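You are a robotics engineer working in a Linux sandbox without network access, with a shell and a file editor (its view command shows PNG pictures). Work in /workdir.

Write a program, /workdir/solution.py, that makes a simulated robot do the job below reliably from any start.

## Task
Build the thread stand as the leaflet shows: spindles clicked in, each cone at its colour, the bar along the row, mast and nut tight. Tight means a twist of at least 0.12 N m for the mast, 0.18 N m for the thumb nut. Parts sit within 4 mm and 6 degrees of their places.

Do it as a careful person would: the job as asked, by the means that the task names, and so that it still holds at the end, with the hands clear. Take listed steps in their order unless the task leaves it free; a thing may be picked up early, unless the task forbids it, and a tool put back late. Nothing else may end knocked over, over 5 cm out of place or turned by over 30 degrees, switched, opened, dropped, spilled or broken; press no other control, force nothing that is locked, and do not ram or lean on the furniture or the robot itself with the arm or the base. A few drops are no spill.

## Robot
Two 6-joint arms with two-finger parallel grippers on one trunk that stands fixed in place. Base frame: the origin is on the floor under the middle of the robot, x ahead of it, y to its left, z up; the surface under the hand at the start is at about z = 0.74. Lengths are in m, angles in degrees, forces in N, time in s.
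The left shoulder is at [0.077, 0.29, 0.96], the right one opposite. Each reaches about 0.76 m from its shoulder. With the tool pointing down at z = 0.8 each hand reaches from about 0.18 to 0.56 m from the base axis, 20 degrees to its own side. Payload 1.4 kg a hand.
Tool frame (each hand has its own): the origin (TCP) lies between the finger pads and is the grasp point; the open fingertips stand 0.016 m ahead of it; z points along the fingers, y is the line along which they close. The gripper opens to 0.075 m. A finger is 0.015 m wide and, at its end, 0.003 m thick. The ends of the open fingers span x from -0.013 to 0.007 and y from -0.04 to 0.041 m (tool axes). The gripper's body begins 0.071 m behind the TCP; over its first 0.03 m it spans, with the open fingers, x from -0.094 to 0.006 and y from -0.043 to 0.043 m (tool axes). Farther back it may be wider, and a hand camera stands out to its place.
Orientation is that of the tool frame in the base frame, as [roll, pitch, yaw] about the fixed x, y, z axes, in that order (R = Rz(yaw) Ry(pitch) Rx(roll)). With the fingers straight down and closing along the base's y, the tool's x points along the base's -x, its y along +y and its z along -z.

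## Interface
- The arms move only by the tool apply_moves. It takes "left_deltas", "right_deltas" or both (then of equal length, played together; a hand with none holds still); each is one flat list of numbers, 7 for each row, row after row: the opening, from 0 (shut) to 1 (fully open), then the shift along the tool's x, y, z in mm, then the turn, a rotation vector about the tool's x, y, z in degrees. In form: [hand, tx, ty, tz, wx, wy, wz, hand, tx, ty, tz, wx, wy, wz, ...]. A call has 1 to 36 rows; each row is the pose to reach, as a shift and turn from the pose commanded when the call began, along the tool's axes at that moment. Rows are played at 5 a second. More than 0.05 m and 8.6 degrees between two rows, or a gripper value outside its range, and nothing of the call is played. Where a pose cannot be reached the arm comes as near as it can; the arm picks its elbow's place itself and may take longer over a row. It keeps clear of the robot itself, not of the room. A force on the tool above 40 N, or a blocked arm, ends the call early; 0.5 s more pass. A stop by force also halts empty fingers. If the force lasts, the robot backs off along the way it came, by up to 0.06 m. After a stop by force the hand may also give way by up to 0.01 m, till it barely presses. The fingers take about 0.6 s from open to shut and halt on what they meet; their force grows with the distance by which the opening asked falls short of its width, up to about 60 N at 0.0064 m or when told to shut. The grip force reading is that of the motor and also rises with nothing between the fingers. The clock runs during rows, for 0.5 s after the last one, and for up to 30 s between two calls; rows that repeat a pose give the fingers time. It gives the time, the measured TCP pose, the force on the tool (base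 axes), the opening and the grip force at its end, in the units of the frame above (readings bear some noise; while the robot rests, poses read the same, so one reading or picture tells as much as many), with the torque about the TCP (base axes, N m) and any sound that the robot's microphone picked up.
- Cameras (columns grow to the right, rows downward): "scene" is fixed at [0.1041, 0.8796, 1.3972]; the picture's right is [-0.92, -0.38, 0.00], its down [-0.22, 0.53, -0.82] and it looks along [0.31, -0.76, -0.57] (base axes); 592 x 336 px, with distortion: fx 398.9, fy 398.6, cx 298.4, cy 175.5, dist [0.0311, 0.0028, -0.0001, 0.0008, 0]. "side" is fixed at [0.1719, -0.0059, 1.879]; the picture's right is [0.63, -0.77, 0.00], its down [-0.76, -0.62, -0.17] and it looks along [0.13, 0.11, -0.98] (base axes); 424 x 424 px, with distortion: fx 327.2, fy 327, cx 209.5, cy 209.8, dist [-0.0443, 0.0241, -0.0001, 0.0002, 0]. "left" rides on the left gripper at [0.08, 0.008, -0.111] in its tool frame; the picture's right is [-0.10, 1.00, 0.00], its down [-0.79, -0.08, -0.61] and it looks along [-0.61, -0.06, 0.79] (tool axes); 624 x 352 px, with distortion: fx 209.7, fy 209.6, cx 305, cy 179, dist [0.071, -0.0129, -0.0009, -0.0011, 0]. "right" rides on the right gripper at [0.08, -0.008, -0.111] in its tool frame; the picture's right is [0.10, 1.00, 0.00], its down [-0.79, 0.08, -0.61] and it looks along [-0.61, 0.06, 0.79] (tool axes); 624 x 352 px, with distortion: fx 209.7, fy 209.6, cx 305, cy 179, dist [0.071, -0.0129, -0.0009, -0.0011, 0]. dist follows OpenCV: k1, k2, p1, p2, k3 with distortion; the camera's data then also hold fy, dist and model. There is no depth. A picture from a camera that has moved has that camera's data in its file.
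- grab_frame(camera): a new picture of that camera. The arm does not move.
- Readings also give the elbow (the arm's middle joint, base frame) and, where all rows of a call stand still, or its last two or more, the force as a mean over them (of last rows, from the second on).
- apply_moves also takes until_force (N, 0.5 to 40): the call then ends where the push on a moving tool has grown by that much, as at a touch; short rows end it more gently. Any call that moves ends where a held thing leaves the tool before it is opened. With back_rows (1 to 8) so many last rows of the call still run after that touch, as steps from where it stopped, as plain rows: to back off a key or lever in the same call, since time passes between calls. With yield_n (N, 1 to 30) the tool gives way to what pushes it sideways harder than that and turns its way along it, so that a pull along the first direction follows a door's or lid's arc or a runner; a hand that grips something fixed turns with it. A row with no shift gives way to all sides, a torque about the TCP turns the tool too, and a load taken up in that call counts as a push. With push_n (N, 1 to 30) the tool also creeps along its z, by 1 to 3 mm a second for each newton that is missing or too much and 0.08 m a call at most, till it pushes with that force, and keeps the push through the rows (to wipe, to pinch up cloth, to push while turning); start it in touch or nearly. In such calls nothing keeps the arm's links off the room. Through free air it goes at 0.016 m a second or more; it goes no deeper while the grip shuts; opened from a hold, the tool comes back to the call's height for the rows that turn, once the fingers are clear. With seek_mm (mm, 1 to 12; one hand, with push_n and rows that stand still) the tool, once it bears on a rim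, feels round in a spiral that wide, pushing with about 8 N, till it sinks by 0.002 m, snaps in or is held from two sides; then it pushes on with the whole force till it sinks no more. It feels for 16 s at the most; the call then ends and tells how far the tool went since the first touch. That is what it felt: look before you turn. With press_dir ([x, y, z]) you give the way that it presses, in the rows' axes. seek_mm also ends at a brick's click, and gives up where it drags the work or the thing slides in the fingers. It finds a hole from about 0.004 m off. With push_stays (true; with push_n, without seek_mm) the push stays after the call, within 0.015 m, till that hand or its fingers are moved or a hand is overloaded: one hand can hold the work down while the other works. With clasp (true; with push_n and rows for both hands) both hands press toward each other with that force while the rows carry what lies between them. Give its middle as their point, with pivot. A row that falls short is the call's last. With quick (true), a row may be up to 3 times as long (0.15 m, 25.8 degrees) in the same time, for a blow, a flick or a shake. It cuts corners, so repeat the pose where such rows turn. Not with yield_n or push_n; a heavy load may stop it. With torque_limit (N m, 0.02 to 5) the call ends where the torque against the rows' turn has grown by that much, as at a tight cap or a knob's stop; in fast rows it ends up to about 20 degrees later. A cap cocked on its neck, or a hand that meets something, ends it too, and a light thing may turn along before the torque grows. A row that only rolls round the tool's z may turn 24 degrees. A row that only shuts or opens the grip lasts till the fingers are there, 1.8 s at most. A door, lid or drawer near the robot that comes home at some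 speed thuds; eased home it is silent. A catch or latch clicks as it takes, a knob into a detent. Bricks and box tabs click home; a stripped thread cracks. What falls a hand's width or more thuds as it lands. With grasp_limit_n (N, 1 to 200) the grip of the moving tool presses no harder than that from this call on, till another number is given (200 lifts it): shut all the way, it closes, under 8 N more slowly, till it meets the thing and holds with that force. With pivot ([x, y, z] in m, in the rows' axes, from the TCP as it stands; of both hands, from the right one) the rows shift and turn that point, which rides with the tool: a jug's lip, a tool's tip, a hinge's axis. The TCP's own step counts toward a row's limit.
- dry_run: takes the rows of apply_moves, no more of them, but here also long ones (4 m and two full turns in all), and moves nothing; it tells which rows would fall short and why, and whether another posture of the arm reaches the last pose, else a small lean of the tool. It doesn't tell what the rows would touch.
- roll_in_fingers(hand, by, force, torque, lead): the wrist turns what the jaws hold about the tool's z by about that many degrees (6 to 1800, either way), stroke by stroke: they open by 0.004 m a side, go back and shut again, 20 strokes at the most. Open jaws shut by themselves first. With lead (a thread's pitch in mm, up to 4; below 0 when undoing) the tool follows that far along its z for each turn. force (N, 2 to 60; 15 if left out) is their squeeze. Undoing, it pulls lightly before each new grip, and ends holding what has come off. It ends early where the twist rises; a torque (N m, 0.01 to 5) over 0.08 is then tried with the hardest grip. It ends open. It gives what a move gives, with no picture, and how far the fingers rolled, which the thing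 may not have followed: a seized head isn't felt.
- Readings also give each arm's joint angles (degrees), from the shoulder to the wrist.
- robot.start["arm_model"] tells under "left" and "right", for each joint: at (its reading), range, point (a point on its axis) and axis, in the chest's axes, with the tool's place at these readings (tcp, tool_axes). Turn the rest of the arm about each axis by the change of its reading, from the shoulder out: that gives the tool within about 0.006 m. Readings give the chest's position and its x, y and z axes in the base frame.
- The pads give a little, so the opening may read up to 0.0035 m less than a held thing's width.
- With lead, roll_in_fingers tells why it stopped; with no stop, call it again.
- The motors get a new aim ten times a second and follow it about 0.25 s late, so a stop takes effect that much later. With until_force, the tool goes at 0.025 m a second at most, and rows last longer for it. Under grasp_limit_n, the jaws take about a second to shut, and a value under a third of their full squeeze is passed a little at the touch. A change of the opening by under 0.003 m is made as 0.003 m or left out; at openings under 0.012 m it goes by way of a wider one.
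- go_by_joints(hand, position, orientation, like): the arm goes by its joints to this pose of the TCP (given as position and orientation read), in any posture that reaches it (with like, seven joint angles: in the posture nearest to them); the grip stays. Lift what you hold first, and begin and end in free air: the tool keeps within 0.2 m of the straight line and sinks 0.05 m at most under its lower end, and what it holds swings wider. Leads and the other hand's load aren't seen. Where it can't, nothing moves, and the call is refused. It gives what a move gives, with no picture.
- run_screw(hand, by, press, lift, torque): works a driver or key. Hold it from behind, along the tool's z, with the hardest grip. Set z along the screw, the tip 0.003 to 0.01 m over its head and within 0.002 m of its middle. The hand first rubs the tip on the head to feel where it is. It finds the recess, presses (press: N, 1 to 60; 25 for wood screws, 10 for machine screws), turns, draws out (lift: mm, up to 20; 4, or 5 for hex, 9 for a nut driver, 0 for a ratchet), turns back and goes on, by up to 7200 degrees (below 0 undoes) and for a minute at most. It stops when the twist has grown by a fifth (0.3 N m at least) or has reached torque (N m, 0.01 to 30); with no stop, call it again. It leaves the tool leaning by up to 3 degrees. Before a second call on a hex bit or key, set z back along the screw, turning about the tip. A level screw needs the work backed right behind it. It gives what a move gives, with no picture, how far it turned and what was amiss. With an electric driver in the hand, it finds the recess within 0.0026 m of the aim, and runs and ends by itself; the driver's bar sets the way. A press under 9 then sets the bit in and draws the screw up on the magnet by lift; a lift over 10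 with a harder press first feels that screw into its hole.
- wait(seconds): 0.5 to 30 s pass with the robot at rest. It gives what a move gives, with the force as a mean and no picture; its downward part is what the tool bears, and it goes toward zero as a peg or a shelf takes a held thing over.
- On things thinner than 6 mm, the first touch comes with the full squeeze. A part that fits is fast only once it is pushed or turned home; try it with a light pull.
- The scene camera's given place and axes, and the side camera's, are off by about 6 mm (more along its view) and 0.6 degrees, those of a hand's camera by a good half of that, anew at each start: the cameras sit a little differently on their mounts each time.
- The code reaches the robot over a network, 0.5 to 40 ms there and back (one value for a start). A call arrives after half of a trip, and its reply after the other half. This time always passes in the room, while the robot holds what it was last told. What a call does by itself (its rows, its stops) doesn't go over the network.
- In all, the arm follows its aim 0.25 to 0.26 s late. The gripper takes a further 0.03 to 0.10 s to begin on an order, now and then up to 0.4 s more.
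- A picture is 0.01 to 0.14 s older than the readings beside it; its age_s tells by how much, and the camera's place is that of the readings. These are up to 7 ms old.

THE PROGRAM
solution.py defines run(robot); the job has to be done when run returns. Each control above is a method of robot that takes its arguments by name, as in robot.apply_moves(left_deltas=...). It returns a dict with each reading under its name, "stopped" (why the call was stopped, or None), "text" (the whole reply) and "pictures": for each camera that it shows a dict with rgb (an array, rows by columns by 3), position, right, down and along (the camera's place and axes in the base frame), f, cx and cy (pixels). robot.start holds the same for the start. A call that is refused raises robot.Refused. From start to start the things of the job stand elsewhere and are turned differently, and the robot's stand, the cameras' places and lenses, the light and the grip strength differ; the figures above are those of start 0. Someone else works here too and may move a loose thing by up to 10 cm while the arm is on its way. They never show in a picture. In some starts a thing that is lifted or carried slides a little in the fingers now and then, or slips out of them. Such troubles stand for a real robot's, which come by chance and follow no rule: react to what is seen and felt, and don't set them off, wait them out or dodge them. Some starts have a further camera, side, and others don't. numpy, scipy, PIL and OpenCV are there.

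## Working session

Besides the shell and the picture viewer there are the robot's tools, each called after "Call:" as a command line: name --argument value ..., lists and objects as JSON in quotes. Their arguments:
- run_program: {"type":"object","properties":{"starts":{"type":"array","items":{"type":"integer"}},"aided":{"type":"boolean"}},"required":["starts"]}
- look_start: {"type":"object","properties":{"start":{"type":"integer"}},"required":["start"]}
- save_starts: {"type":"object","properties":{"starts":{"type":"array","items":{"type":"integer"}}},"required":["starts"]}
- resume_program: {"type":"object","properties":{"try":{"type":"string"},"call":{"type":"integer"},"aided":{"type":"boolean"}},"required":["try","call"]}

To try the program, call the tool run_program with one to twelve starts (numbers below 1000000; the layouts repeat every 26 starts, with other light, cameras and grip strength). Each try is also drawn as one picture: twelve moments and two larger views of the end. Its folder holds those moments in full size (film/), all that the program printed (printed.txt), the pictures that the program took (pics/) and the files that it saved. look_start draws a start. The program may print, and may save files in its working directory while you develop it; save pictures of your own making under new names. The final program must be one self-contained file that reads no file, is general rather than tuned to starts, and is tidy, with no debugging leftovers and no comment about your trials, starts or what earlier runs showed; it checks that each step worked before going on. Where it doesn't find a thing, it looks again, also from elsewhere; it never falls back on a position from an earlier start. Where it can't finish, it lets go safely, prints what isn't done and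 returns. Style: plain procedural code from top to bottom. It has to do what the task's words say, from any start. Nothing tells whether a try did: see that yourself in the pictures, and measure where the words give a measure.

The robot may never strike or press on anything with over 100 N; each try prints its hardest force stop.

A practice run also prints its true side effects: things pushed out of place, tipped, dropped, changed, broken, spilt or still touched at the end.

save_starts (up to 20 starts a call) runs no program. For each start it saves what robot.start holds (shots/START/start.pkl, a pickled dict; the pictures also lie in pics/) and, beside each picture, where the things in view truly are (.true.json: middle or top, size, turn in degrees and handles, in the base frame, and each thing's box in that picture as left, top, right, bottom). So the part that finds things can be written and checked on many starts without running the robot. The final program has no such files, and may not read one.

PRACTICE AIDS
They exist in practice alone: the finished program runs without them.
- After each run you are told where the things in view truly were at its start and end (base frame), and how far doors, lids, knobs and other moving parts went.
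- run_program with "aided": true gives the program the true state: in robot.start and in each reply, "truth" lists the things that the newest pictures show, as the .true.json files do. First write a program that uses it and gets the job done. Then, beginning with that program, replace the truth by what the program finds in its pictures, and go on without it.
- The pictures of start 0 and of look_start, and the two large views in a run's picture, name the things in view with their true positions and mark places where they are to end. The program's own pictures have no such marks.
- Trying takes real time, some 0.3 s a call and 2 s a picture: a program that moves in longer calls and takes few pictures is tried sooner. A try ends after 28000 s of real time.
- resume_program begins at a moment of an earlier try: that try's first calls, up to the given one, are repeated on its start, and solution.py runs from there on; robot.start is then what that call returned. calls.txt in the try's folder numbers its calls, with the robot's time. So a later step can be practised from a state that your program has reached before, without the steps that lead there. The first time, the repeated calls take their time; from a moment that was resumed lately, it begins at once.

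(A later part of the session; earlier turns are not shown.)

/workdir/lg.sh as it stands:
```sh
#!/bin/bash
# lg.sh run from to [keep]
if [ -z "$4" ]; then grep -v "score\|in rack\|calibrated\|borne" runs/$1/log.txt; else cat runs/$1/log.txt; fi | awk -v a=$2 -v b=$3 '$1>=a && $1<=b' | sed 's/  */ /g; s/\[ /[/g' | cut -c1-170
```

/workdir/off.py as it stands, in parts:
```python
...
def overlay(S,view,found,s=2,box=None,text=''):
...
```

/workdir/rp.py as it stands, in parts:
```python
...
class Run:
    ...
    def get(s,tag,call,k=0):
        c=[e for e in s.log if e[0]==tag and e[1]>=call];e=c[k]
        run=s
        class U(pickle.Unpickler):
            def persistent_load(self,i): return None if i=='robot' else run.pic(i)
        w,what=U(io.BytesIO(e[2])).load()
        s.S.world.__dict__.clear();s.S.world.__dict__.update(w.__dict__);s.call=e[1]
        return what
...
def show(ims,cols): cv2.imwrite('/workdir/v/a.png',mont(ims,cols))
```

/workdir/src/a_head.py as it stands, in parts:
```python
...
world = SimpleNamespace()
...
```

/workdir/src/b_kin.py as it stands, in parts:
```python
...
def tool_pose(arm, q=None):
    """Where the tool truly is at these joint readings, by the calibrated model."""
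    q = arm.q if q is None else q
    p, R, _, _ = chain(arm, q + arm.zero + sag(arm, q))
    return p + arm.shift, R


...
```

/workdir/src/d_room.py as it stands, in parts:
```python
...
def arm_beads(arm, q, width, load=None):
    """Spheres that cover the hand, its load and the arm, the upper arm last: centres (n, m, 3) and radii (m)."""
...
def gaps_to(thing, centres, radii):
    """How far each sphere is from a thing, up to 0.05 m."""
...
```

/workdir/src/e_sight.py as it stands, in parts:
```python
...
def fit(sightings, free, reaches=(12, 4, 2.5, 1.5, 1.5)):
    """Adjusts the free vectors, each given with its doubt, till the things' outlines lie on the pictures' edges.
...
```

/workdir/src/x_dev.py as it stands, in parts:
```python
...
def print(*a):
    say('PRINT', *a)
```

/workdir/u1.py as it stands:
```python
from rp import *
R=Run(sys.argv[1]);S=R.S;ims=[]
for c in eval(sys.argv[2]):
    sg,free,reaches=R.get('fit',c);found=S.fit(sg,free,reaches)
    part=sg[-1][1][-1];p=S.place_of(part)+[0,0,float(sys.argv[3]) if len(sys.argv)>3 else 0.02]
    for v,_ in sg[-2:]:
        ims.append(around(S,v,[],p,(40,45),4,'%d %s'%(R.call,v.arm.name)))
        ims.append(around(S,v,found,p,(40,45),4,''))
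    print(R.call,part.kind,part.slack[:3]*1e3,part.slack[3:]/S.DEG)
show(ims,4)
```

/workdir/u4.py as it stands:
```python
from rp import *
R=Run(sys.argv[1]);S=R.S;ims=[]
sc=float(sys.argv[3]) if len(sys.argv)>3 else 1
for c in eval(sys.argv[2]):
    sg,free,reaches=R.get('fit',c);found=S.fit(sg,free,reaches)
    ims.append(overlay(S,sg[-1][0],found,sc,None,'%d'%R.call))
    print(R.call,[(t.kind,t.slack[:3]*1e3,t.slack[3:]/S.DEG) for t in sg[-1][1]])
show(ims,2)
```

```bash
cd /workdir && export OMP_NUM_THREADS=1 OPENBLAS_NUM_THREADS=1 && python3 u4.py 043_start2 "[521,523]" && cp v/a.png v/b.png && python3 u4.py 043_start13 "[235,240]" && python3 -c "
import cv2,numpy as np
cv2.imwrite('v/a.png',np.vstack([cv2.imread('v/b.png'),cv2.imread('v/a.png')]))"
```

```text
521 [('dish', array([-2.19, -0.76, -4.69]), array([-0.02,  0.07,  0.11]))]
523 [('dish', array([-1.91, -0.68, -4.51]), array([-0.02,  0.07,  0.17]))]
235 [('rack', array([-0.97,  1.97, -3.1 ]), array([-0.3 , -0.06, -0.16])), ('spindle', array([-0.01,  0.2 , -0.11]), array([-0.2 , -0.04,  0.01]))]
240 [('rack', array([-0.49,  1.92, -3.35]), array([-0.31,  0.02, -0.11])), ('spindle', array([-0.01,  0.22, -0.12]), array([-0.2 , -0.07,  0.  ]))]
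```

View /workdir/v/a.png

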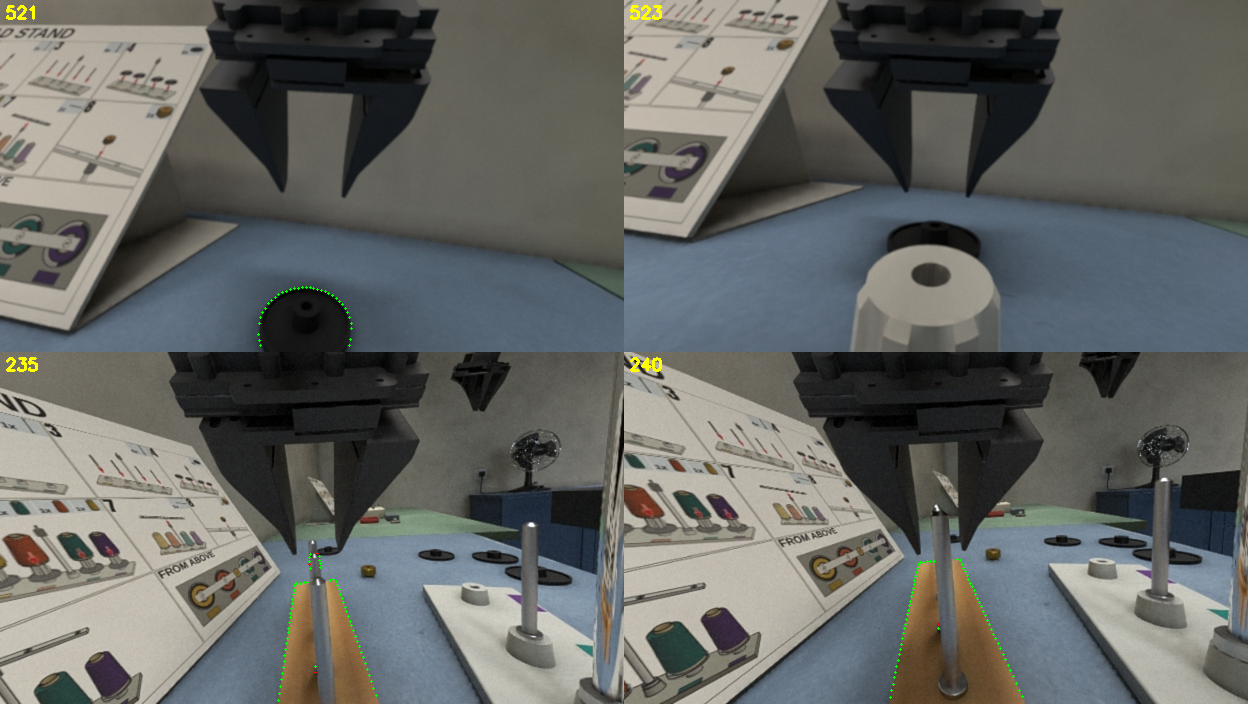

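```bash
cd /workdir && ./lg.sh 043_start19 236 350; echo; ./lg.sh 043_start11 520 710
```

```text
 236 565.5 DIPPED spindle [0. 0.] [0.36 -0.63 7.63] [-0.8 -0.3 0.3]
 240 577.2 lowered to 18.5 [-0.08 1.06 0.72] [0. -0.7 -0.1]
 241 578.8 press 14 [0. -0.4 13.8 -0.1 0.04 -0.01] []
 242 580.1 !! heard: snap
 242 580.1 press 21 [-0.2 -1.5 19.9 -0.26 0.17 -0.03] ['snap']
 246 586.9 SEATED spindle [0.08 0.12 -0.38] [-0.14 0.11 -0.01]
 246 586.9 plan spindle [528.05 49.58 750. ] -0.056 cost 1.1
 246 586.9 TAKE spindle None left pitch 40 lean 0 draw 0 yaw -38
 250 605.4 at hover [-3.47 -0.85 -1.02]
 252 608.3 at 30 [0.06 1.82 0.52]
 255 613.0 at 0 [-0.41 1.43 -1.04] [-1.36 -1.15 -4.06]
 259 617.9 at 0 [0.39 0.85 0.49] [-0.86 -1.51 -4.22]
 262 623.2 held 0.0065 [-0.04 -0.24 0.4 ] [-0.11 -0.46 0. ]
 262 623.2 ASSEMBLE spindle -0.056 yaw -80 cost 0.6
 264 636.5 watcher [-199.79 -199.79 150.23] merit 3.8 104
 266 636.5 way [-0.62 -1.9 -38.5 ] miss 22.77 askew [-1.1 -0.08] hold [-0.27 0.02 -0.53] [0.03 0.38 0. ]
 269 639.8 way [-3.5 1.7 -15.19] miss 6.96 askew [-0.31 -0.59] hold [-0. -0.04 -0.75] [-0.38 1. 0.01]
 272 641.8 way [-3.8 1.89 -15.47] miss 6.89 askew [-1.29 -1.07] hold [-0.35 -0.02 -0.33] [-0.47 3.12 0.03]
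 275 643.8 way [-4.35 2.61 -17.46] miss 7.94 askew [-0.88 -0.81] hold [-1.22 0.04 0.88] [-0.47 5.81 0.05]
 278 646.1 way [-6.28 13.44 -16.37] miss 14.11 askew [6.33 0.71] hold [-2.72 -0.03 -0.23] [-0.12 1.61 0.01]
 281 648.3 way [-5.91 16.07 -15.92] miss 16.02 askew [3.3 -0.93] hold [-2.02 -0.11 0.29] [-0.45 1.41 0.03]
 284 650.8 way [-7.03 12.63 -15.39] miss 12.36 askew [2.17 0.56] hold [-2.09 -0.06 -0.14] [-0.23 1.89 0.02]
 285 653.0 PRINT spindle: the spindle cannot be lined up
 288 659.4 ASSEMBLE spindle -0.056 yaw -80 cost 0.7
 292 679.0 watcher [-199.79 -199.79 150.23] merit 3.8 105
 294 679.0 way [1.92 -12.45 -32.22] miss 26.37 askew [-2.67 -0.32] hold [-3.46 0.01 0.15] [-0.22 3.5 0.02]
 297 682.0 way [-3.89 -0.25 -4.51] miss 0.74 askew [0.27 -0.21] hold [-1.72 0.01 0.48] [-0.28 2.09 0.01]
 303 688.5 way [-2.26 -1.89 -1.55] miss 2.25 askew [-0.4 -0.71] hold [-3.31 0.05 -1.16] [-0.29 2.83 0.01]
 309 695.0 way [-2.28 0.04 -2.44] miss 0.47 askew [-0.04 -0.7 ] hold [-2.22 -0. -1.23] [-0.44 2.67 0.02]
 313 700.1 DIPPED spindle [0. 0.] [-3.22 3.82 -0.23] [-3. -0.4 3.7]
 316 702.1 way [-3.14 3.43 -9.14] miss 4.55 askew [1.48 -0.58] hold [-3. -0.08 -0.46] [-0. 2.43 0.02]
 319 703.9 way [-9.2 0.51 -7.28] miss 4.10 askew [-0.44 0.49] hold [-1.7 0.04 -0.53] [0.04 1.96 -0. ]
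 325 710.4 way [-2.45 0.87 -2.2 ] miss 1.11 askew [0.64 -0.94] hold [-2.27 -0.05 -1.19] [-0.04 0.75 0.01]
 331 716.8 way [-2.89 -2.43 -4.26] miss 2.68 askew [-1.5 -0.97] hold [-1.55 0.08 -0.4 ] [0.08 2.6 -0.01]
 337 723.3 way [-8.26 0.48 -7. ] miss 3.32 askew [0.58 0.39] hold [-3.04 -0.04 0.37] [0.15 1.16 0. ]
 341 726.6 way [-2.38 0.95 -2.34] miss 1.04 askew [0.79 -1.02] hold [-2.55 -0.02 -0.33] [0.03 0.86 0. ]
 347 733.1 way [-0.91 -6.92 -2.45] miss 7.12 askew [-2.6 -1.27] hold [-4.21 0.1 0.2 ] [0.63 3.87 -0.08]
 348 735.3 PRINT spindle: the spindle cannot be lined up

 520 1024.9 way [-1.45 3.21 -7.47] miss 2.28 askew [-2.31 -0.9 ] hold [0.64 0.03 -0.03] [0.19 2.47 -0. ]
 523 1026.9 way [-2.32 1.88 -9.91] miss 0.79 askew [0.31 0.05] hold [0.74 0.03 -0.03] [0.22 2.26 -0. ]
 529 1033.2 way [-1.07 0.43 -3.46] miss 0.35 askew [-0.52 -0.66] hold [0.59 0.05 -0.02] [0.22 2.51 -0.01]
 533 1039.0 DIPPED dish [-1.4 0. ] [-0.84 0.55 3.84] [-1.3 2.9 6.3]
 536 1041.2 way [-0.02 0.27 -10.99] miss 2.35 askew [0.11 -0.76] hold [0.72 0.01 -0.03] [0.27 2.39 -0.01]
 541 1046.0 way [-0. 0.95 -2.08] miss 0.81 askew [-0.41 -1.29] hold [0.63 0.05 -0.06] [0.27 2.62 -0.02]
 547 1052.3 way [-0.84 1.09 -4.74] miss 0.51 askew [-0.2 -0.95] hold [0.8 0.03 -0.1 ] [0.26 2.52 -0.02]
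 551 1058.4 DIPPED dish [0. 1.3] [-0.93 0.88 4.06] [-2.7 2.7 6. ]
 554 1060.5 way [-1.18 -0.3 -8.42] miss 1.39 askew [-0.16 -1.72] hold [0.75 0.01 -0.08] [0.25 2.63 -0.01]
 557 1062.3 way [-1.52 1.3 -8.5 ] miss 0.30 askew [0.19 0.08] hold [0.69 0.02 -0.03] [0.23 2.52 -0.01]
 561 1068.4 DIPPED dish [0. -1.3] [0.1 1.31 3.03] [-1.1 3.2 5.9]
 564 1070.5 way [0.08 -1.26 -8.28] miss 2.83 askew [-1.59 -0.65] hold [0.81 0.01 -0.01] [0.46 4.37 -0.04]
 567 1072.3 way [-0.98 2.4 -8.86] miss 1.53 askew [-0.16 -0.03] hold [1.07 -0. -0.14] [0.51 4.31 -0.04]
 573 1078.6 way [-0.52 0.28 -3.21] miss 0.20 askew [-0.99 -0.61] hold [0.81 0.01 -0.01] [0.42 4.26 -0.04]
 577 1084.5 DIPPED dish [2.8 0. ] [-0.9 8.65 2.49] [-1.3 2.7 5.6]
 580 1086.4 PRINT dish: the dish is not seen in the fingers
 623 1189.3 ASSEMBLE dish -0.056 yaw -70 cost 0.3
 625 1209.8 watcher [-267.69 -154.55 82.82] merit 4.5 130
 627 1209.8 way [-1.69 5.48 -40.73] miss 3.96 askew [-5.46 -1.91] hold [3.45 -0.02 1.31] [0.13 7.34 -0.02]
 630 1213.3 PRINT dish: the dish is not seen in the fingers
 667 1306.4 ASSEMBLE dish -0.056 yaw -70 cost 0.3
 669 1326.9 watcher [-267.69 -154.55 82.82] merit 4.5 136
 671 1326.9 way [-1.76 4.2 -40.5 ] miss 3.42 askew [-4.29 -1.54] hold [3.01 -0.03 1.15] [0.1 7.98 -0.02]
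 674 1330.2 PRINT dish: the dish is not seen in the fingers
 709 1418.6 SET DOWN dish [257.2 -249.07 740.38]
 709 1418.6 PRINT dish: there is no room to set the dish down
```

```bash
cd /workdir && export OMP_NUM_THREADS=1 OPENBLAS_NUM_THREADS=1 && python3 u4.py 043_start19 "[266,269,272,278]" && cp v/a.png v/b.png && python3 u1.py 043_start19 "[269,278]" 0.01 && python3 -c "
import cv2,numpy as np
a,b=cv2.imread('v/b.png'),cv2.imread('v/a.png');print(a.shape,b.shape)
cv2.imwrite('v/a.png',np.vstack([a,cv2.resize(b,(a.shape[1],b.shape[0]*a.shape[1]//b.shape[1]))]))"; ./lg.sh 043_start11 440 520
```

```text
266 [('base', array([-0.18, -1.06,  0.55]), array([-0.31,  0.1 ,  0.15])), ('spindle', array([-0.27,  0.02, -0.53]), array([0.03, 0.38, 0.  ]))]
269 [('base', array([-0.06, -1.03,  0.22]), array([-0.39,  0.13,  0.03])), ('spindle', array([-0.  , -0.04, -0.75]), array([-0.38,  1.  ,  0.01]))]
272 [('base', array([-0.39, -0.82,  0.18]), array([-0.34,  0.15,  0.1 ])), ('spindle', array([-0.35, -0.02, -0.33]), array([-0.47,  3.12,  0.03]))]
278 [('base', array([-0.03, -0.3 , -1.31]), array([-0.18,  0.15,  0.06])), ('spindle', array([-2.72, -0.03, -0.23]), array([-0.12,  1.61,  0.01]))]
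269 spindle [-0.   -0.04 -0.75] [-0.38  1.    0.01]
278 spindle [-2.72 -0.03 -0.23] [-0.12  1.61  0.01]
(704, 1248, 3) (720, 1280, 3)
 440 886.8 way [-0.97 -0.71 -9.02] miss 1.24 askew [-0.11 0.22] hold [1.37 -0.05 -0.36] [-0.22 0.11 -0.01]
 444 890.1 way [-1.27 -1.13 -3.94] miss 0.74 askew [0.08 -0.25] hold [1.52 -0.04 -0.42] [-0.19 0.07 -0. ]
 447 891.9 way [-0.44 -0.24 -3.42] miss 0.47 askew [0.32 -0.41] hold [1.51 -0.03 -0.44] [-0.2 0.09 -0. ]
 451 897.6 DIPPED dish [0. 0.] [0.46 0.2 14.93] [0.7 0. -0.6]
 455 910.6 lowered to 77.3 [0.25 0.06 0.22] [0.7 -0.5 0.4]
 456 913.6 lowered to 54.7 [0.59 -0.26 -0.51] [0.3 -0.5 0. ]
 457 916.5 lowered to 32.0 [0.99 0.23 1.9 ] [-1.2 -1.3 1.8]
 460 923.3 SEATED dish [-0.05 -0.09 0.99] [-0.12 0.05 -0.15]
 460 923.3 plan dish [256.88 -250.06 740. ] -0.056 cost 0.9
 460 923.3 TAKE dish None left pitch 40 lean 0 draw 0 yaw -80
 465 947.7 at hover [-1.75 2.72 -6.84]
 467 950.8 at 30 [1.65 -1.63 1.98]
 470 955.5 at 0 [-0.22 -0.69 0.56] [0.32 0.99 0.38]
 473 961.3 held 0.0184 [0.29 -0.03 0.05] [-0.29 -0.24 -0.01]
 473 961.3 ASSEMBLE dish -0.056 yaw -80 cost 0.4
 476 981.2 watcher [-233.25 -62.5 64.7 ] merit 5.8 129
 478 981.2 way [2.09 -2.01 -41. ] miss 9.26 askew [-0.47 0.11] hold [0.55 -0.04 -0.1 ] [-0. 0.22 -0. ]
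 481 984.6 way [-1.78 1.86 -8.43] miss 0.83 askew [-0.21 0.24] hold [0.68 0.01 -0.13] [-0.04 0.29 0. ]
 487 990.9 way [-0.95 0.47 -2.94] miss 0.36 askew [-0.74 -0.33] hold [0.27 0.03 0.14] [-0.17 0.24 0.01]
 491 996.8 DIPPED dish [0. 0.] [-1.23 1.24 3.3 ] [-3.1 4.1 7.7]
 494 998.9 way [-0.66 0.68 -7.64] miss 0.86 askew [-1.16 -0.48] hold [0.39 0.02 0.03] [-0.04 0.59 0.01]
 499 1003.7 way [-0.38 0.53 -2.88] miss 0.26 askew [-1.24 -0.95] hold [0.28 -0. 0.11] [-0.15 0.4 0. ]
 503 1009.5 DIPPED dish [0. 0.] [-0.85 1.27 3.35] [-2.9 2.7 5.5]
 506 1011.7 way [-0.36 -0.49 -7.37] miss 1.77 askew [-1.48 -1.02] hold [0.44 0. 0.02] [0. 0.62 0. ]
 509 1013.4 way [-1.39 2.59 -9.28] miss 1.50 askew [0.06 0.19] hold [0.76 0.03 -0.15] [0.08 0.54 0.02]
 513 1016.7 way [-0.63 0.16 -2.83] miss 0.21 askew [-0.98 -0.54] hold [0.42 0.01 0.05] [-0.05 0.72 0. ]
 517 1022.8 DIPPED dish [1.4 0. ] [-0.92 1.72 3.06] [-2.4 3.5 6. ]
 520 1024.9 way [-1.45 3.21 -7.47] miss 2.28 askew [-2.31 -0.9 ] hold [0.64 0.03 -0.03] [0.19 2.47 -0. ]
```

View /workdir/v/a.png

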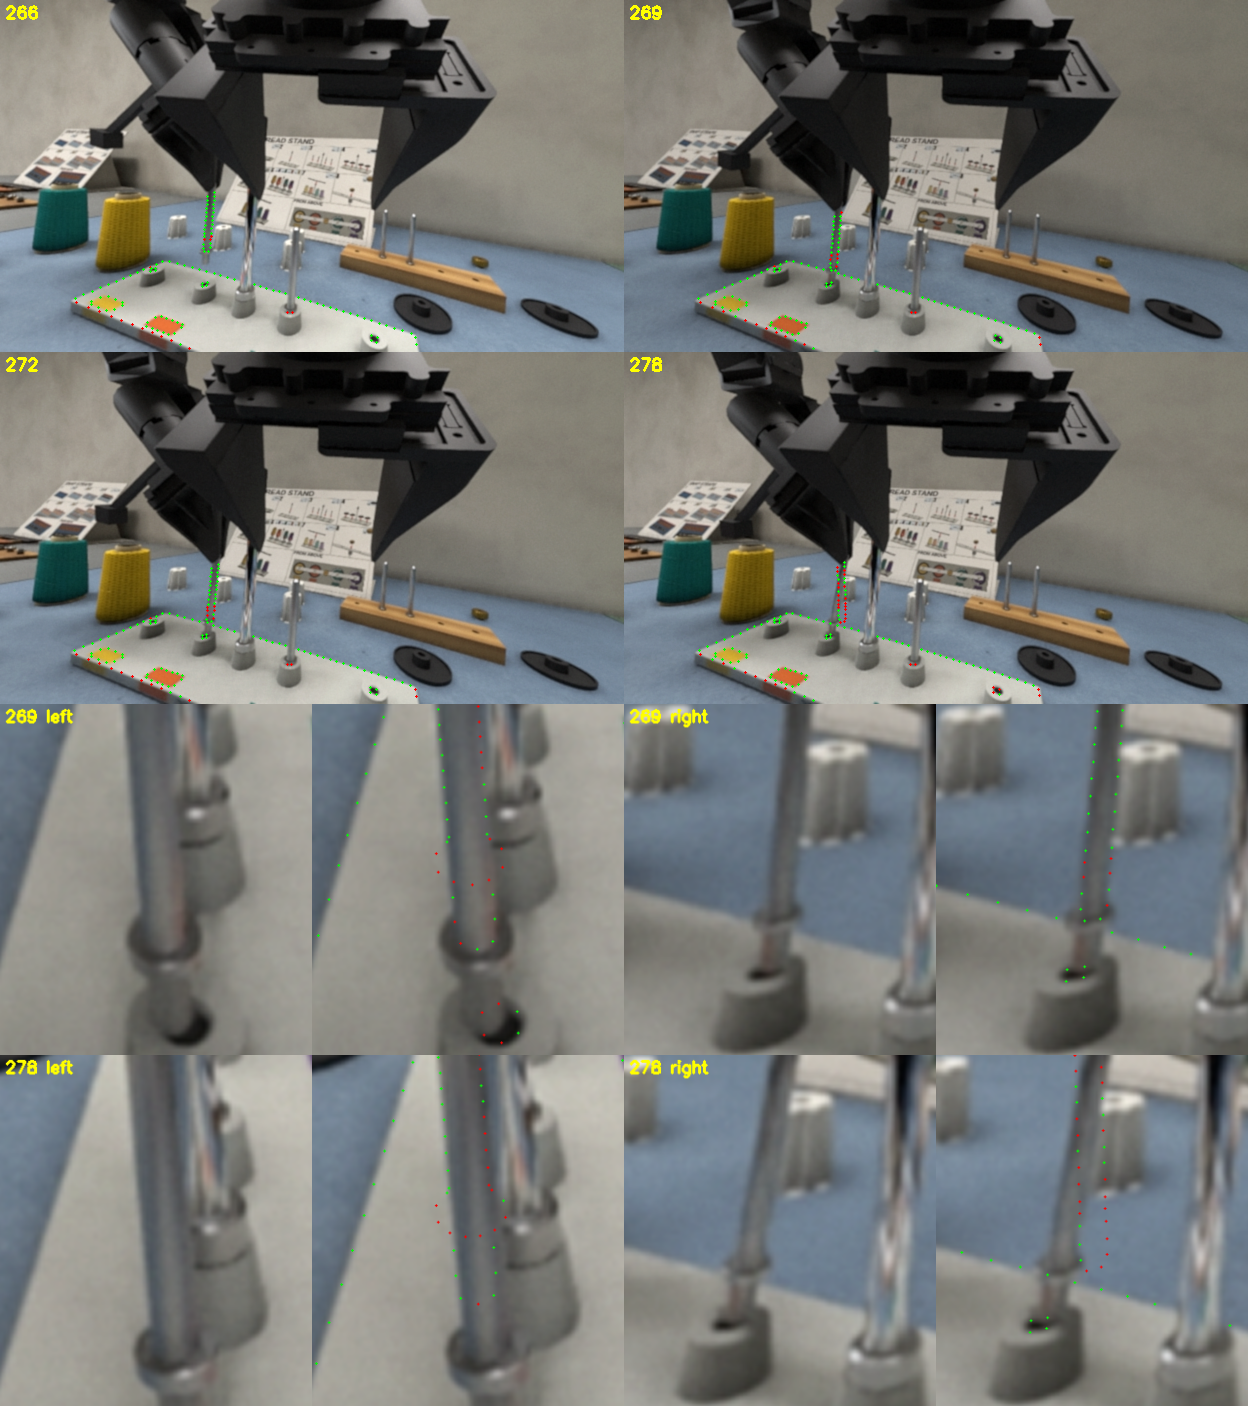

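```bash
cd /workdir && export OMP_NUM_THREADS=1 OPENBLAS_NUM_THREADS=1 && cat > u9.py <<'E'
from rp import *
# both full pictures of a fit, with overlays
R=Run(sys.argv[1]);S=R.S;ims=[]
sc=float(sys.argv[3]) if len(sys.argv)>3 else 1
for c in eval(sys.argv[2]):
    sg,free,reaches=R.get('fit',c);found=S.fit(sg,free,reaches)
    for v,_ in sg[-2:]:ims.append(overlay(S,v,found,sc,None,'%d'%R.call))
    print(R.call,[(t.kind,t.slack[:3]*1e3,t.slack[3:]/S.DEG) for t in sg[-1][1]])
show(ims,2)
E
python3 u9.py 043_start11 "[487,491]" && cp v/a.png v/b.png && python3 u1.py 043_start11 "[487,491]" 0.005 && python3 -c "
import cv2,numpy as np
a,b=cv2.imread('v/b.png'),cv2.imread('v/a.png');print(a.shape,b.shape)
cv2.imwrite('v/a.png',np.vstack([a,cv2.resize(b,(a.shape[1],b.shape[0]*a.shape[1]//b.shape[1]))]))"
```

```text
487 [('base', array([1.1 , 0.83, 0.6 ]), array([-0.17,  0.2 , -0.3 ])), ('spindle', array([0.04, 0.26, 0.27]), array([-0.17,  0.07, -0.  ])), ('dish', array([0.27, 0.03, 0.14]), array([-0.17,  0.24,  0.01]))]
491 [('base', array([ 0.8 ,  1.19, -0.26]), array([-0.17,  0.21, -0.24])), ('spindle', array([0.06, 0.3 , 0.37]), array([-0.17,  0.05,  0.01])), ('dish', array([0.45, 0.01, 0.09]), array([-0.2 ,  0.37,  0.  ]))]
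487 dish [0.27 0.03 0.14] [-0.17  0.24  0.01]
491 dish [0.45 0.01 0.09] [-0.2   0.37  0.  ]
(704, 1248, 3) (720, 1280, 3)
```

View /workdir/v/a.png

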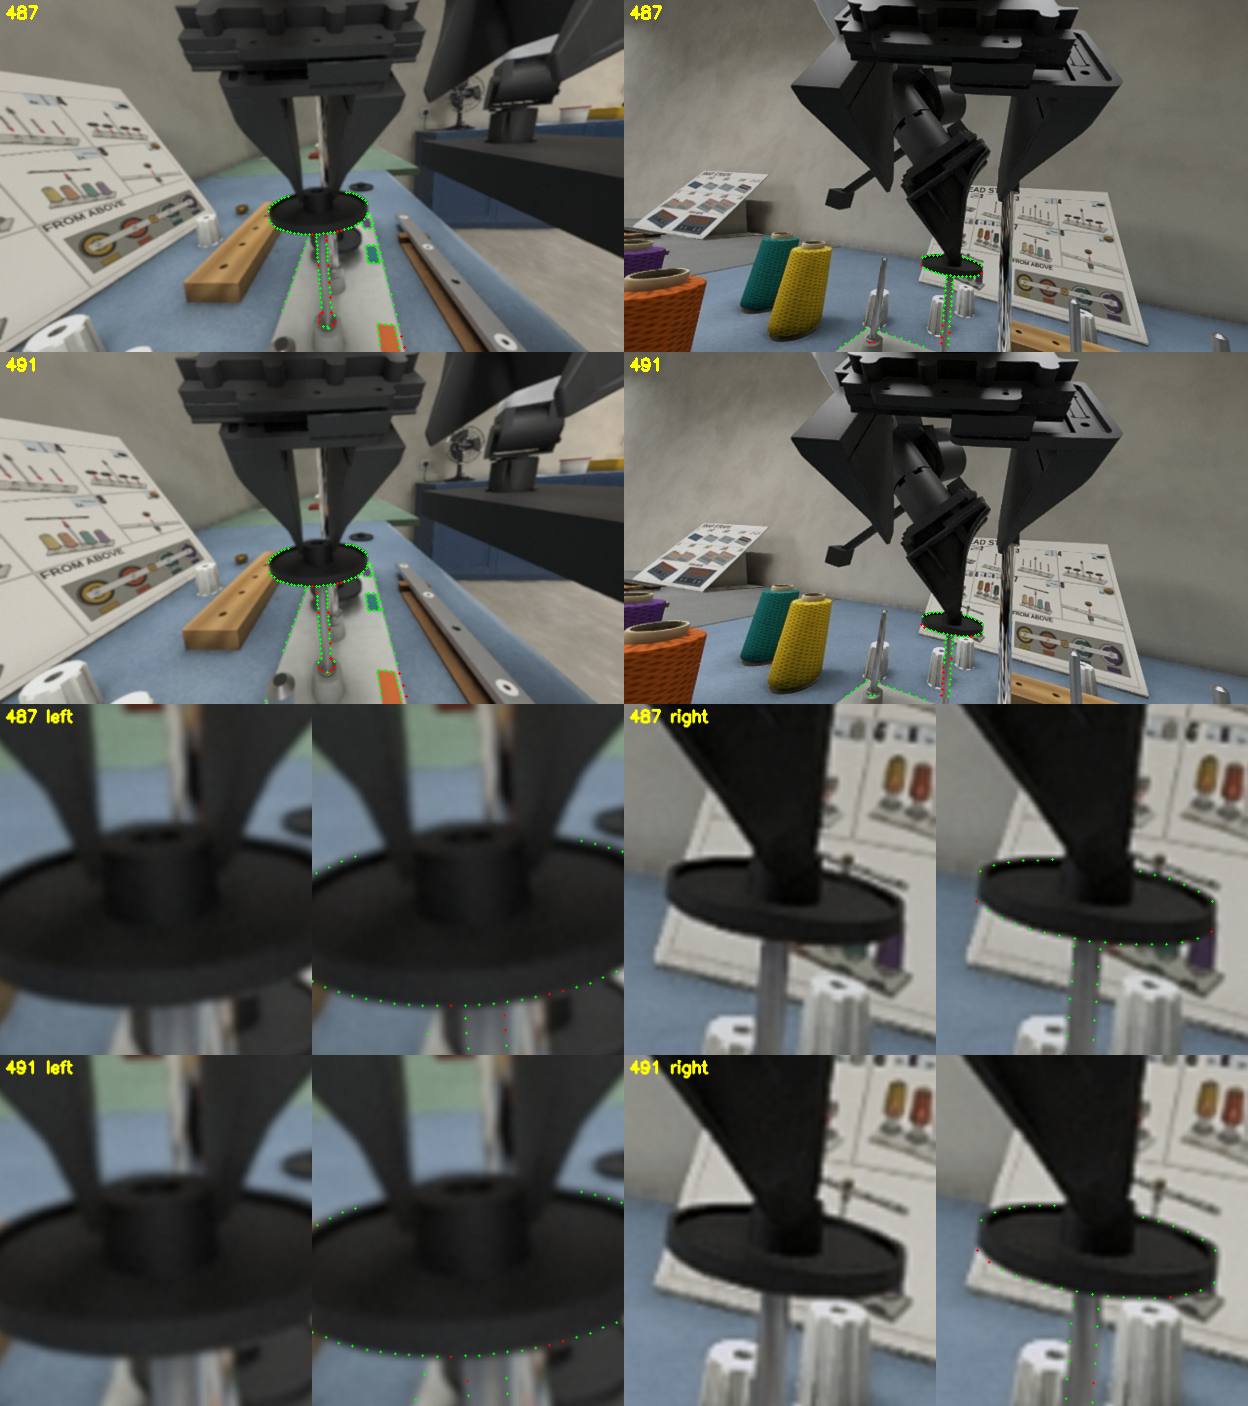

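```bash
cd /workdir && export OMP_NUM_THREADS=1 OPENBLAS_NUM_THREADS=1 && cat > u10.py <<'E'
from rp import *
R=Run(sys.argv[1]);S=R.S;np.set_printoptions(precision=2,suppress=True,linewidth=200)
for c in eval(sys.argv[2]):
    sg,free,reaches=R.get('fit',c);found=S.fit(sg,free,reaches)
    part=sg[-1][1][-1];arm=part.parent
    F,M=arm.wrench[:3],arm.wrench[3:]
    p,Rt=S.tool_pose(arm)
    r=np.cross(F,M)/(F@F)
    cen,rad=S.arm_beads(arm,arm.q[None],arm.width,None)
    print(R.call,arm.wrench,'r',r*1e3,'q',arm.q/S.DEG,'aim-q',(arm.aim-arm.q)/S.DEG)
    print('   ',[(t.kind,round(S.gaps_to(t,cen,rad).min()*1e3,1),int(S.gaps_to(t,cen,rad).argmin())) for t in S.world.things if S.gaps_to(t,cen,rad).min()<0.03])
E
python3 u10.py 043_start11 "[487,491,499,503,517,533,551,561]"
```

```text
487 [ 0.3   0.3  -0.4  -0.02  0.03 -0.02] r [17.65 41.18 44.12] q [ 33.64  20.28 107.73  19.33  60.8  -40.96] aim-q [-0.03 -0.24 -0.23 -0.09 -0.1  -0.1 ]
    [('dish', np.float64(-0.7), 0), ('mast', np.float64(11.5), 49), ('spindle', np.float64(9.0), 25)]
491 [-3.1   4.1   7.7   0.09  0.04 -0.05] r [-5.99  6.28 -5.75] q [ 33.59  21.11 108.3   18.01  60.7  -40.97] aim-q [ 0.06  0.84  0.87 -1.86  0.06 -0.09]
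    [('dish', np.float64(-0.7), 0), ('mast', np.float64(10.9), 49), ('spindle', np.float64(4.8), 25)]
499 [-0.1  -0.7  -0.3  -0.02  0.    0.02] r [-23.73  13.56 -23.73] q [ 33.67  20.74 106.81  20.49  60.71 -40.99] aim-q [-0.01 -0.33 -0.17 -0.18 -0.04 -0.05]
    [('dish', np.float64(-0.7), 25), ('mast', np.float64(10.7), 49), ('spindle', np.float64(9.0), 0)]
503 [-2.9   2.7   5.5   0.1   0.02 -0.03] r [-4.16 10.08 -7.14] q [ 33.55  21.5  107.55  19.04  60.63 -40.95] aim-q [ 0.13  0.82  0.78 -1.75  0.06 -0.04]
    [('dish', np.float64(-0.8), 0), ('mast', np.float64(9.8), 49), ('spindle', np.float64(5.0), 25)]
517 [-2.4   3.5   6.    0.09  0.01  0.02] r [ 0.19 10.89 -6.28] q [ 33.4   21.17 108.48  17.58  59.88 -40.71] aim-q [ 0.18  0.82  0.8  -1.9   0.62 -0.06]
    [('dish', np.float64(-0.8), 0), ('mast', np.float64(11.2), 49), ('spindle', np.float64(5.1), 25)]
533 [-1.3   2.9   6.3   0.07  0.07 -0.01] r [-9.44  8.6  -5.9 ] q [ 32.22  20.62 110.38  15.2   57.57 -40.93] aim-q [ 0.01  0.68  0.67 -1.38  0.54 -0.1 ]
    [('dish', np.float64(-0.8), 0), ('mast', np.float64(16.6), 49), ('spindle', np.float64(4.9), 25)]
551 [-2.7   2.7   6.    0.06  0.02 -0.03] r [-3.97  5.52 -4.27] q [ 32.08  21.   109.79  15.89  57.   -40.92] aim-q [ 0.17  0.91  0.56 -1.76  0.61 -0.07]
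    [('dish', np.float64(-0.8), 0), ('mast', np.float64(16.5), 49), ('spindle', np.float64(4.8), 25)]
561 [-1.1   3.2   5.9   0.08  0.05 -0.03] r [-8.45  9.49 -6.72] q [ 32.48  20.23 111.08  14.26  57.63 -40.49] aim-q [ 0.14  0.87  0.61 -1.5   0.45 -0.11]
    [('dish', np.float64(-0.8), 0), ('mast', np.float64(16.4), 49), ('spindle', np.float64(5.3), 0)]
```

```bash
cd /workdir && for k in mast spindle dish adapter cone; do echo "== $k"; for s in 1 2 4 19 11 13 14 16; do grep "DIPPED $k" runs/043_start$s/log.txt | sed 's/  */ /g; s/\[ /[/g' | awk -v s=$s '{$2="";$3="";$4="";print s, $0}'; done; done | cut -c1-80 | pr -2 -t -w 160
```

```text
== mast										1 455	 [0. 0.] [-0.88 0.9 1.41] [-4.3 5.1 8.4]
1 94	[0. 0.] [-0.22 0.66 6.69] [-1.7 -1.3 0.5]				1 471	 [0. 0.] [0.13 0.05 15.32] [0.1 0.1 -0.8]
2 138	 [0. 0.] [0.34 0.37 6.47] [1.2 0.3 -1.9]				1 509	 [0. 0.] [-1.06 -0.87 15.73] [1.2 -0.7 -0.2]
4 86	[0. 0.] [-0.06 0.17 6.65] [-2.7 -1.5 -2.6]				1 541	 [0. 0.] [-0.8 0.14 13.4 ] [0.7 0.7 -0.3]
19 98	 [0. 0.] [-0.21 -2.05 6.12] [-0.7 0. 1.1]				2 508	 [0. 0.] [0.1 -0.12 14.98] [0.9 0.3 -0.2]
11 89	 [0. 0.] [0.17 1.25 6.37] [1.2 1.3 -0.2]				4 413	 [0. 0.] [-0.09 0.03 14.95] [-0.8 0.2 -0.1]
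13 94	 [0. 0.] [-0.55 0.21 6.75] [-2.2 -0.5 -1.4]				4 454	 [0. 0.] [-1.61 0.01 2.54] [-2.2 2.8 6.6]
14 91	 [0. 0.] [-0.15 -0.48 8.29] [-1.1 -0.2 0.2]				4 476	 [0. 0.] [-0.13 0.2 14.33] [-1.2 0.3 -0.6]
16 90	 [0. 0.] [-0.3 0.94 7.48] [1.2 -0.5 2.2]				4 514	 [0. 0.] [0.11 -0.05 14.86] [0.7 -0.1 0.1]
== spindle									4 557	 [0. 0.] [-0.96 -0.11 14.9 ] [1.2 -0.3 -1.7]
1 225	 [0. 0.] [-0.25 0.38 8.28] [-0.8 0.8 -0.8]				11 451	  [0. 0.] [0.46 0.2 14.93] [0.7 0. -0.6]
1 267	 [0. 0.] [0.27 -0.13 7.12] [-0.8 0.6 -1.1]				11 491	  [0. 0.] [-1.23 1.24 3.3 ] [-3.1 4.1 7.7]
1 311	 [0. 0.] [-1.04 -0.72 12.29] [-0.4 -0.5 -1. ]				11 503	  [0. 0.] [-0.85 1.27 3.35] [-2.9 2.7 5.5]
1 372	 [0. 0.] [-0.62 0.2 10.91] [-1.7 -1.7 -1.5]				11 517	  [1.4 0. ] [-0.92 1.72 3.06] [-2.4 3.5 6. ]
2 268	 [0. 0.] [-1.7 -1.42 -0.17] [-1.8 -2.8 4.1]				11 533	  [-1.4 0. ] [-0.84 0.55 3.84] [-1.3 2.9 6.3]
2 275	 [0. 0.] [-0.39 -0.72 1.21] [-0.7 -1.8 4.1]				11 551	  [0. 1.3] [-0.93 0.88 4.06] [-2.7 2.7 6. ]
2 294	 [1.4 0. ] [-0.38 -1.24 -0.02] [-0.7 -2.5 5.2]				11 561	  [0. -1.3] [0.1 1.31 3.03] [-1.1 3.2 5.9]
2 320	 [-1.4 0. ] [-0.16 0.61 7.58] [-1.4 -0.5 -1. ]				11 577	  [2.8 0. ] [-0.9 8.65 2.49] [-1.3 2.7 5.6]
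2 360	 [0. 0.] [-0.09 0.87 9.77] [-0.5 0. 0.1]				14 549	  [0. 0.] [0.36 0.03 16.63] [-1.4 0.2 0.3]
2 410	 [0. 0.] [-0.34 0.47 7.59] [0.4 -0.2 -0.9]				14 590	  [0. 0.] [0.11 0.3 14.9 ] [0.4 0.2 -0.4]
2 455	 [0. 0.] [-0.65 -0.17 8.34] [-0.8 0.2 -0.6]				14 625	  [0. 0.] [0.5 -0.06 13.43] [-2. -1.6 -1.4]
4 211	 [0. 0.] [-0.31 -0.05 7.65] [-0.4 0.2 -0.1]				14 664	  [0. 0.] [-0.43 0.05 13.16] [1.1 0.6 0.7]
4 263	 [0. 0.] [-0.66 0.73 8.93] [-0.2 -0.7 0.1]				16 410	  [0. 0.] [0.2 0.06 15.34] [0.4 0.9 -0.9]
4 315	 [0. 0.] [-0.07 0.1 6.78] [0.8 0. -0.9]					16 446	  [0. 0.] [0.96 0.74 13.73] [-0.5 -1.9 0.3]
4 355	 [0. 0.] [-0.95 0.37 7.71] [-1.2 0.5 0. ]				16 483	  [0. 0.] [-1.54 -1.75 16.17] [-1.1 0. -0.9]
19 211	  [0. 0.] [-0.73 -1.47 1.27] [-1.5 -1.9 3.8]				16 536	  [0. 0.] [-1.83 -2.68 2.54] [-0.1 -0.4 5.2]
19 236	  [0. 0.] [0.36 -0.63 7.63] [-0.8 -0.3 0.3]				16 556	  [0. 0.] [-1.55 -2.36 2.73] [-0.7 -0.5 2.5]
19 313	  [0. 0.] [-3.22 3.82 -0.23] [-3. -0.4 3.7]				16 587	  [1.4 0. ] [-1.83 -2.32 2.58] [0.7 1.1 5.7]
19 511	  [2.8 0. ] [-5.71 11.32 1.59] [-2.4 -0.6 4.7]				16 603	  [-1.4 0. ] [-0.79 -0.79 13.24] [-0.4 -0.2 -0.7]
11 220	  [0. 0.] [-0.75 0.65 8.75] [-0.4 0. 0.6]				== adapter
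11 258	  [0. 0.] [-0.47 -0.1 1.09] [-2. -2.1 6.7]				1 577	 [0. 0.] [0.31 -0.26 14.37] [0.2 0.1 -1.2]
11 277	  [0. 0.] [-0.7 -0.47 0.96] [-3.5 -2.1 6.4]				1 609	 [0. 0.] [0.54 0.22 16.27] [0.6 0.6 -0.4]
11 305	  [1.4 0. ] [-6.26 -4.42 -0.74] [-1.6 -0.8 4. ]				1 691	 [0. 0.] [0.42 -0.21 14.22] [-1.5 0. -0.8]
11 321	  [-1.4 0. ] [-0.46 -0.55 9.06] [-0.4 0.2 -1.6]				4 604	 [0. 0.] [-0.34 0.23 13.71] [-0.2 0.3 -0.6]
11 357	  [0. 0.] [-0.26 0.08 0.08] [-2.3 -1.3 4.7]				4 642	 [0. 0.] [-0.33 -0.35 2.73] [-1.3 -4.4 8.4]
11 373	  [0. 0.] [-0.54 0.61 9.39] [-0.3 -0.1 -2. ]				4 649	 [0. 0.] [0.64 0.29 15.12] [-0.6 -0.9 0.4]
11 410	  [0. 0.] [-2.06 -0.67 10.78] [-0.1 0.2 -1. ]				4 689	 [0. 0.] [0.55 0.22 14.77] [-1. 0. -0.3]
13 216	  [0. 0.] [-0.5 -0.07 7.74] [-1.3 -1. -0.4]				4 732	 [0. 0.] [0.4 -0.36 15.99] [-1.6 1.4 -0.3]
14 230	  [0. 0.] [-0.7 0.01 6.62] [1.3 0.6 -0.6]				14 701	  [0. 0.] [0.13 -0.14 14.6 ] [0.6 -0.5 0. ]
14 277	  [0. 0.] [-1.42 -1.25 0.16] [-0.7 -1.3 3.8]				14 814	  [1.4 0. ] [-4.52 -0.43 4.35] [-1.3 -0.4 1.9]
14 296	  [0. 0.] [-0.12 -1.77 7.99] [-0.2 -0.3 0.2]				14 948	  [0. 0.] [0.38 0.32 15.05] [0.3 0.5 -0.8]
14 341	  [0. 0.] [-0.21 0.2 -0.03] [0.1 0.3 5. ]				14 988	  [0. 0.] [0.24 -0.46 16.14] [-0.1 -0.7 -0.2]
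14 356	  [0. 0.] [-0.23 -0.3 -0.58] [-0.4 -0.8 4.4]				16 637	  [0. 0.] [0.01 0.11 14.03] [-0.5 -0.2 -0.1]
14 369	  [1.4 0. ] [-1.38 -0.69 -1.55] [-1.7 -1.5 3.9]				16 673	  [0. 0.] [0.06 0.33 16.17] [-0.3 0.4 -0.4]
14 382	  [-1.4 0. ] [-0.1 0.29 0.1 ] [0.1 -0.3 0.5]				16 718	  [0. 0.] [0.09 -0.34 14.13] [0.2 -0.7 -0.2]
14 401	  [0. 1.3] [-2.77 -5.21 -1.89] [-2.3 -0.8 3. ]				16 765	  [0. 0.] [-0.16 -0.2 3.5 ] [-5.1 0.4 10.8]
14 423	  [0. -1.3] [-1.17 0.08 -1.01] [-1.5 -0.5 3.2]				16 791	  [0. 0.] [0.09 0.33 15.24] [-0.4 -0.1 0.1]
14 436	  [2.8 0. ] [-6.08 -6.01 -1.57] [-0.4 0. 2.2]				== cone
14 463	  [-2.8 0. ] [-0.35 0.49 6.73] [1.9 0.9 -0.2]				4 765	 [0. 0.] [3.49 -0.69 13.68] [0.1 0.5 -2.5]
14 499	  [0. 0.] [-2.05 -0.68 9.51] [0.5 -0.6 -0.6]				4 808	 [0. 0.] [-0.3 0.55 12.1 ] [-1.6 0.6 -1.9]
16 218	  [0. 0.] [-0.76 -0.76 0.61] [-2.9 -3.3 6.8]				4 881	 [0. 0.] [-0.41 -0.54 13.14] [1.1 -0.4 -0.3]
16 237	  [0. 0.] [-0.08 0.14 7.83] [-0.3 0.4 -0.6]				4 920	 [0. 0.] [-0.41 -0.56 11.2 ] [0.5 0.2 -0.5]
16 281	  [0. 0.] [-0.62 -0.04 6.93] [-0.1 -0.4 -0.5]				16 828	  [0. 0.] [2.73 -1.36 14.14] [-0.2 0.3 -1.3]
16 329	  [0. 0.] [0.33 0.08 8.07] [1. 0.2 -0.2]				16 865	  [0. 0.] [1.09 0.06 10.7 ] [0.4 -0.1 -0.9]
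16 374	  [0. 0.] [-0.6 0.07 8.93] [-2.7 -3.8 -3.9]				16 898	  [0. 0.] [3.54 -1.49 15.91] [-0.2 0.5 -1.4]
== dish										16 935	  [0. 0.] [0.74 -1.17 9.91] [-0.2 0. -1.6]
1 415	 [0. 0.] [0.17 0.14 14.57] [0. -0.7 -0.5]
```

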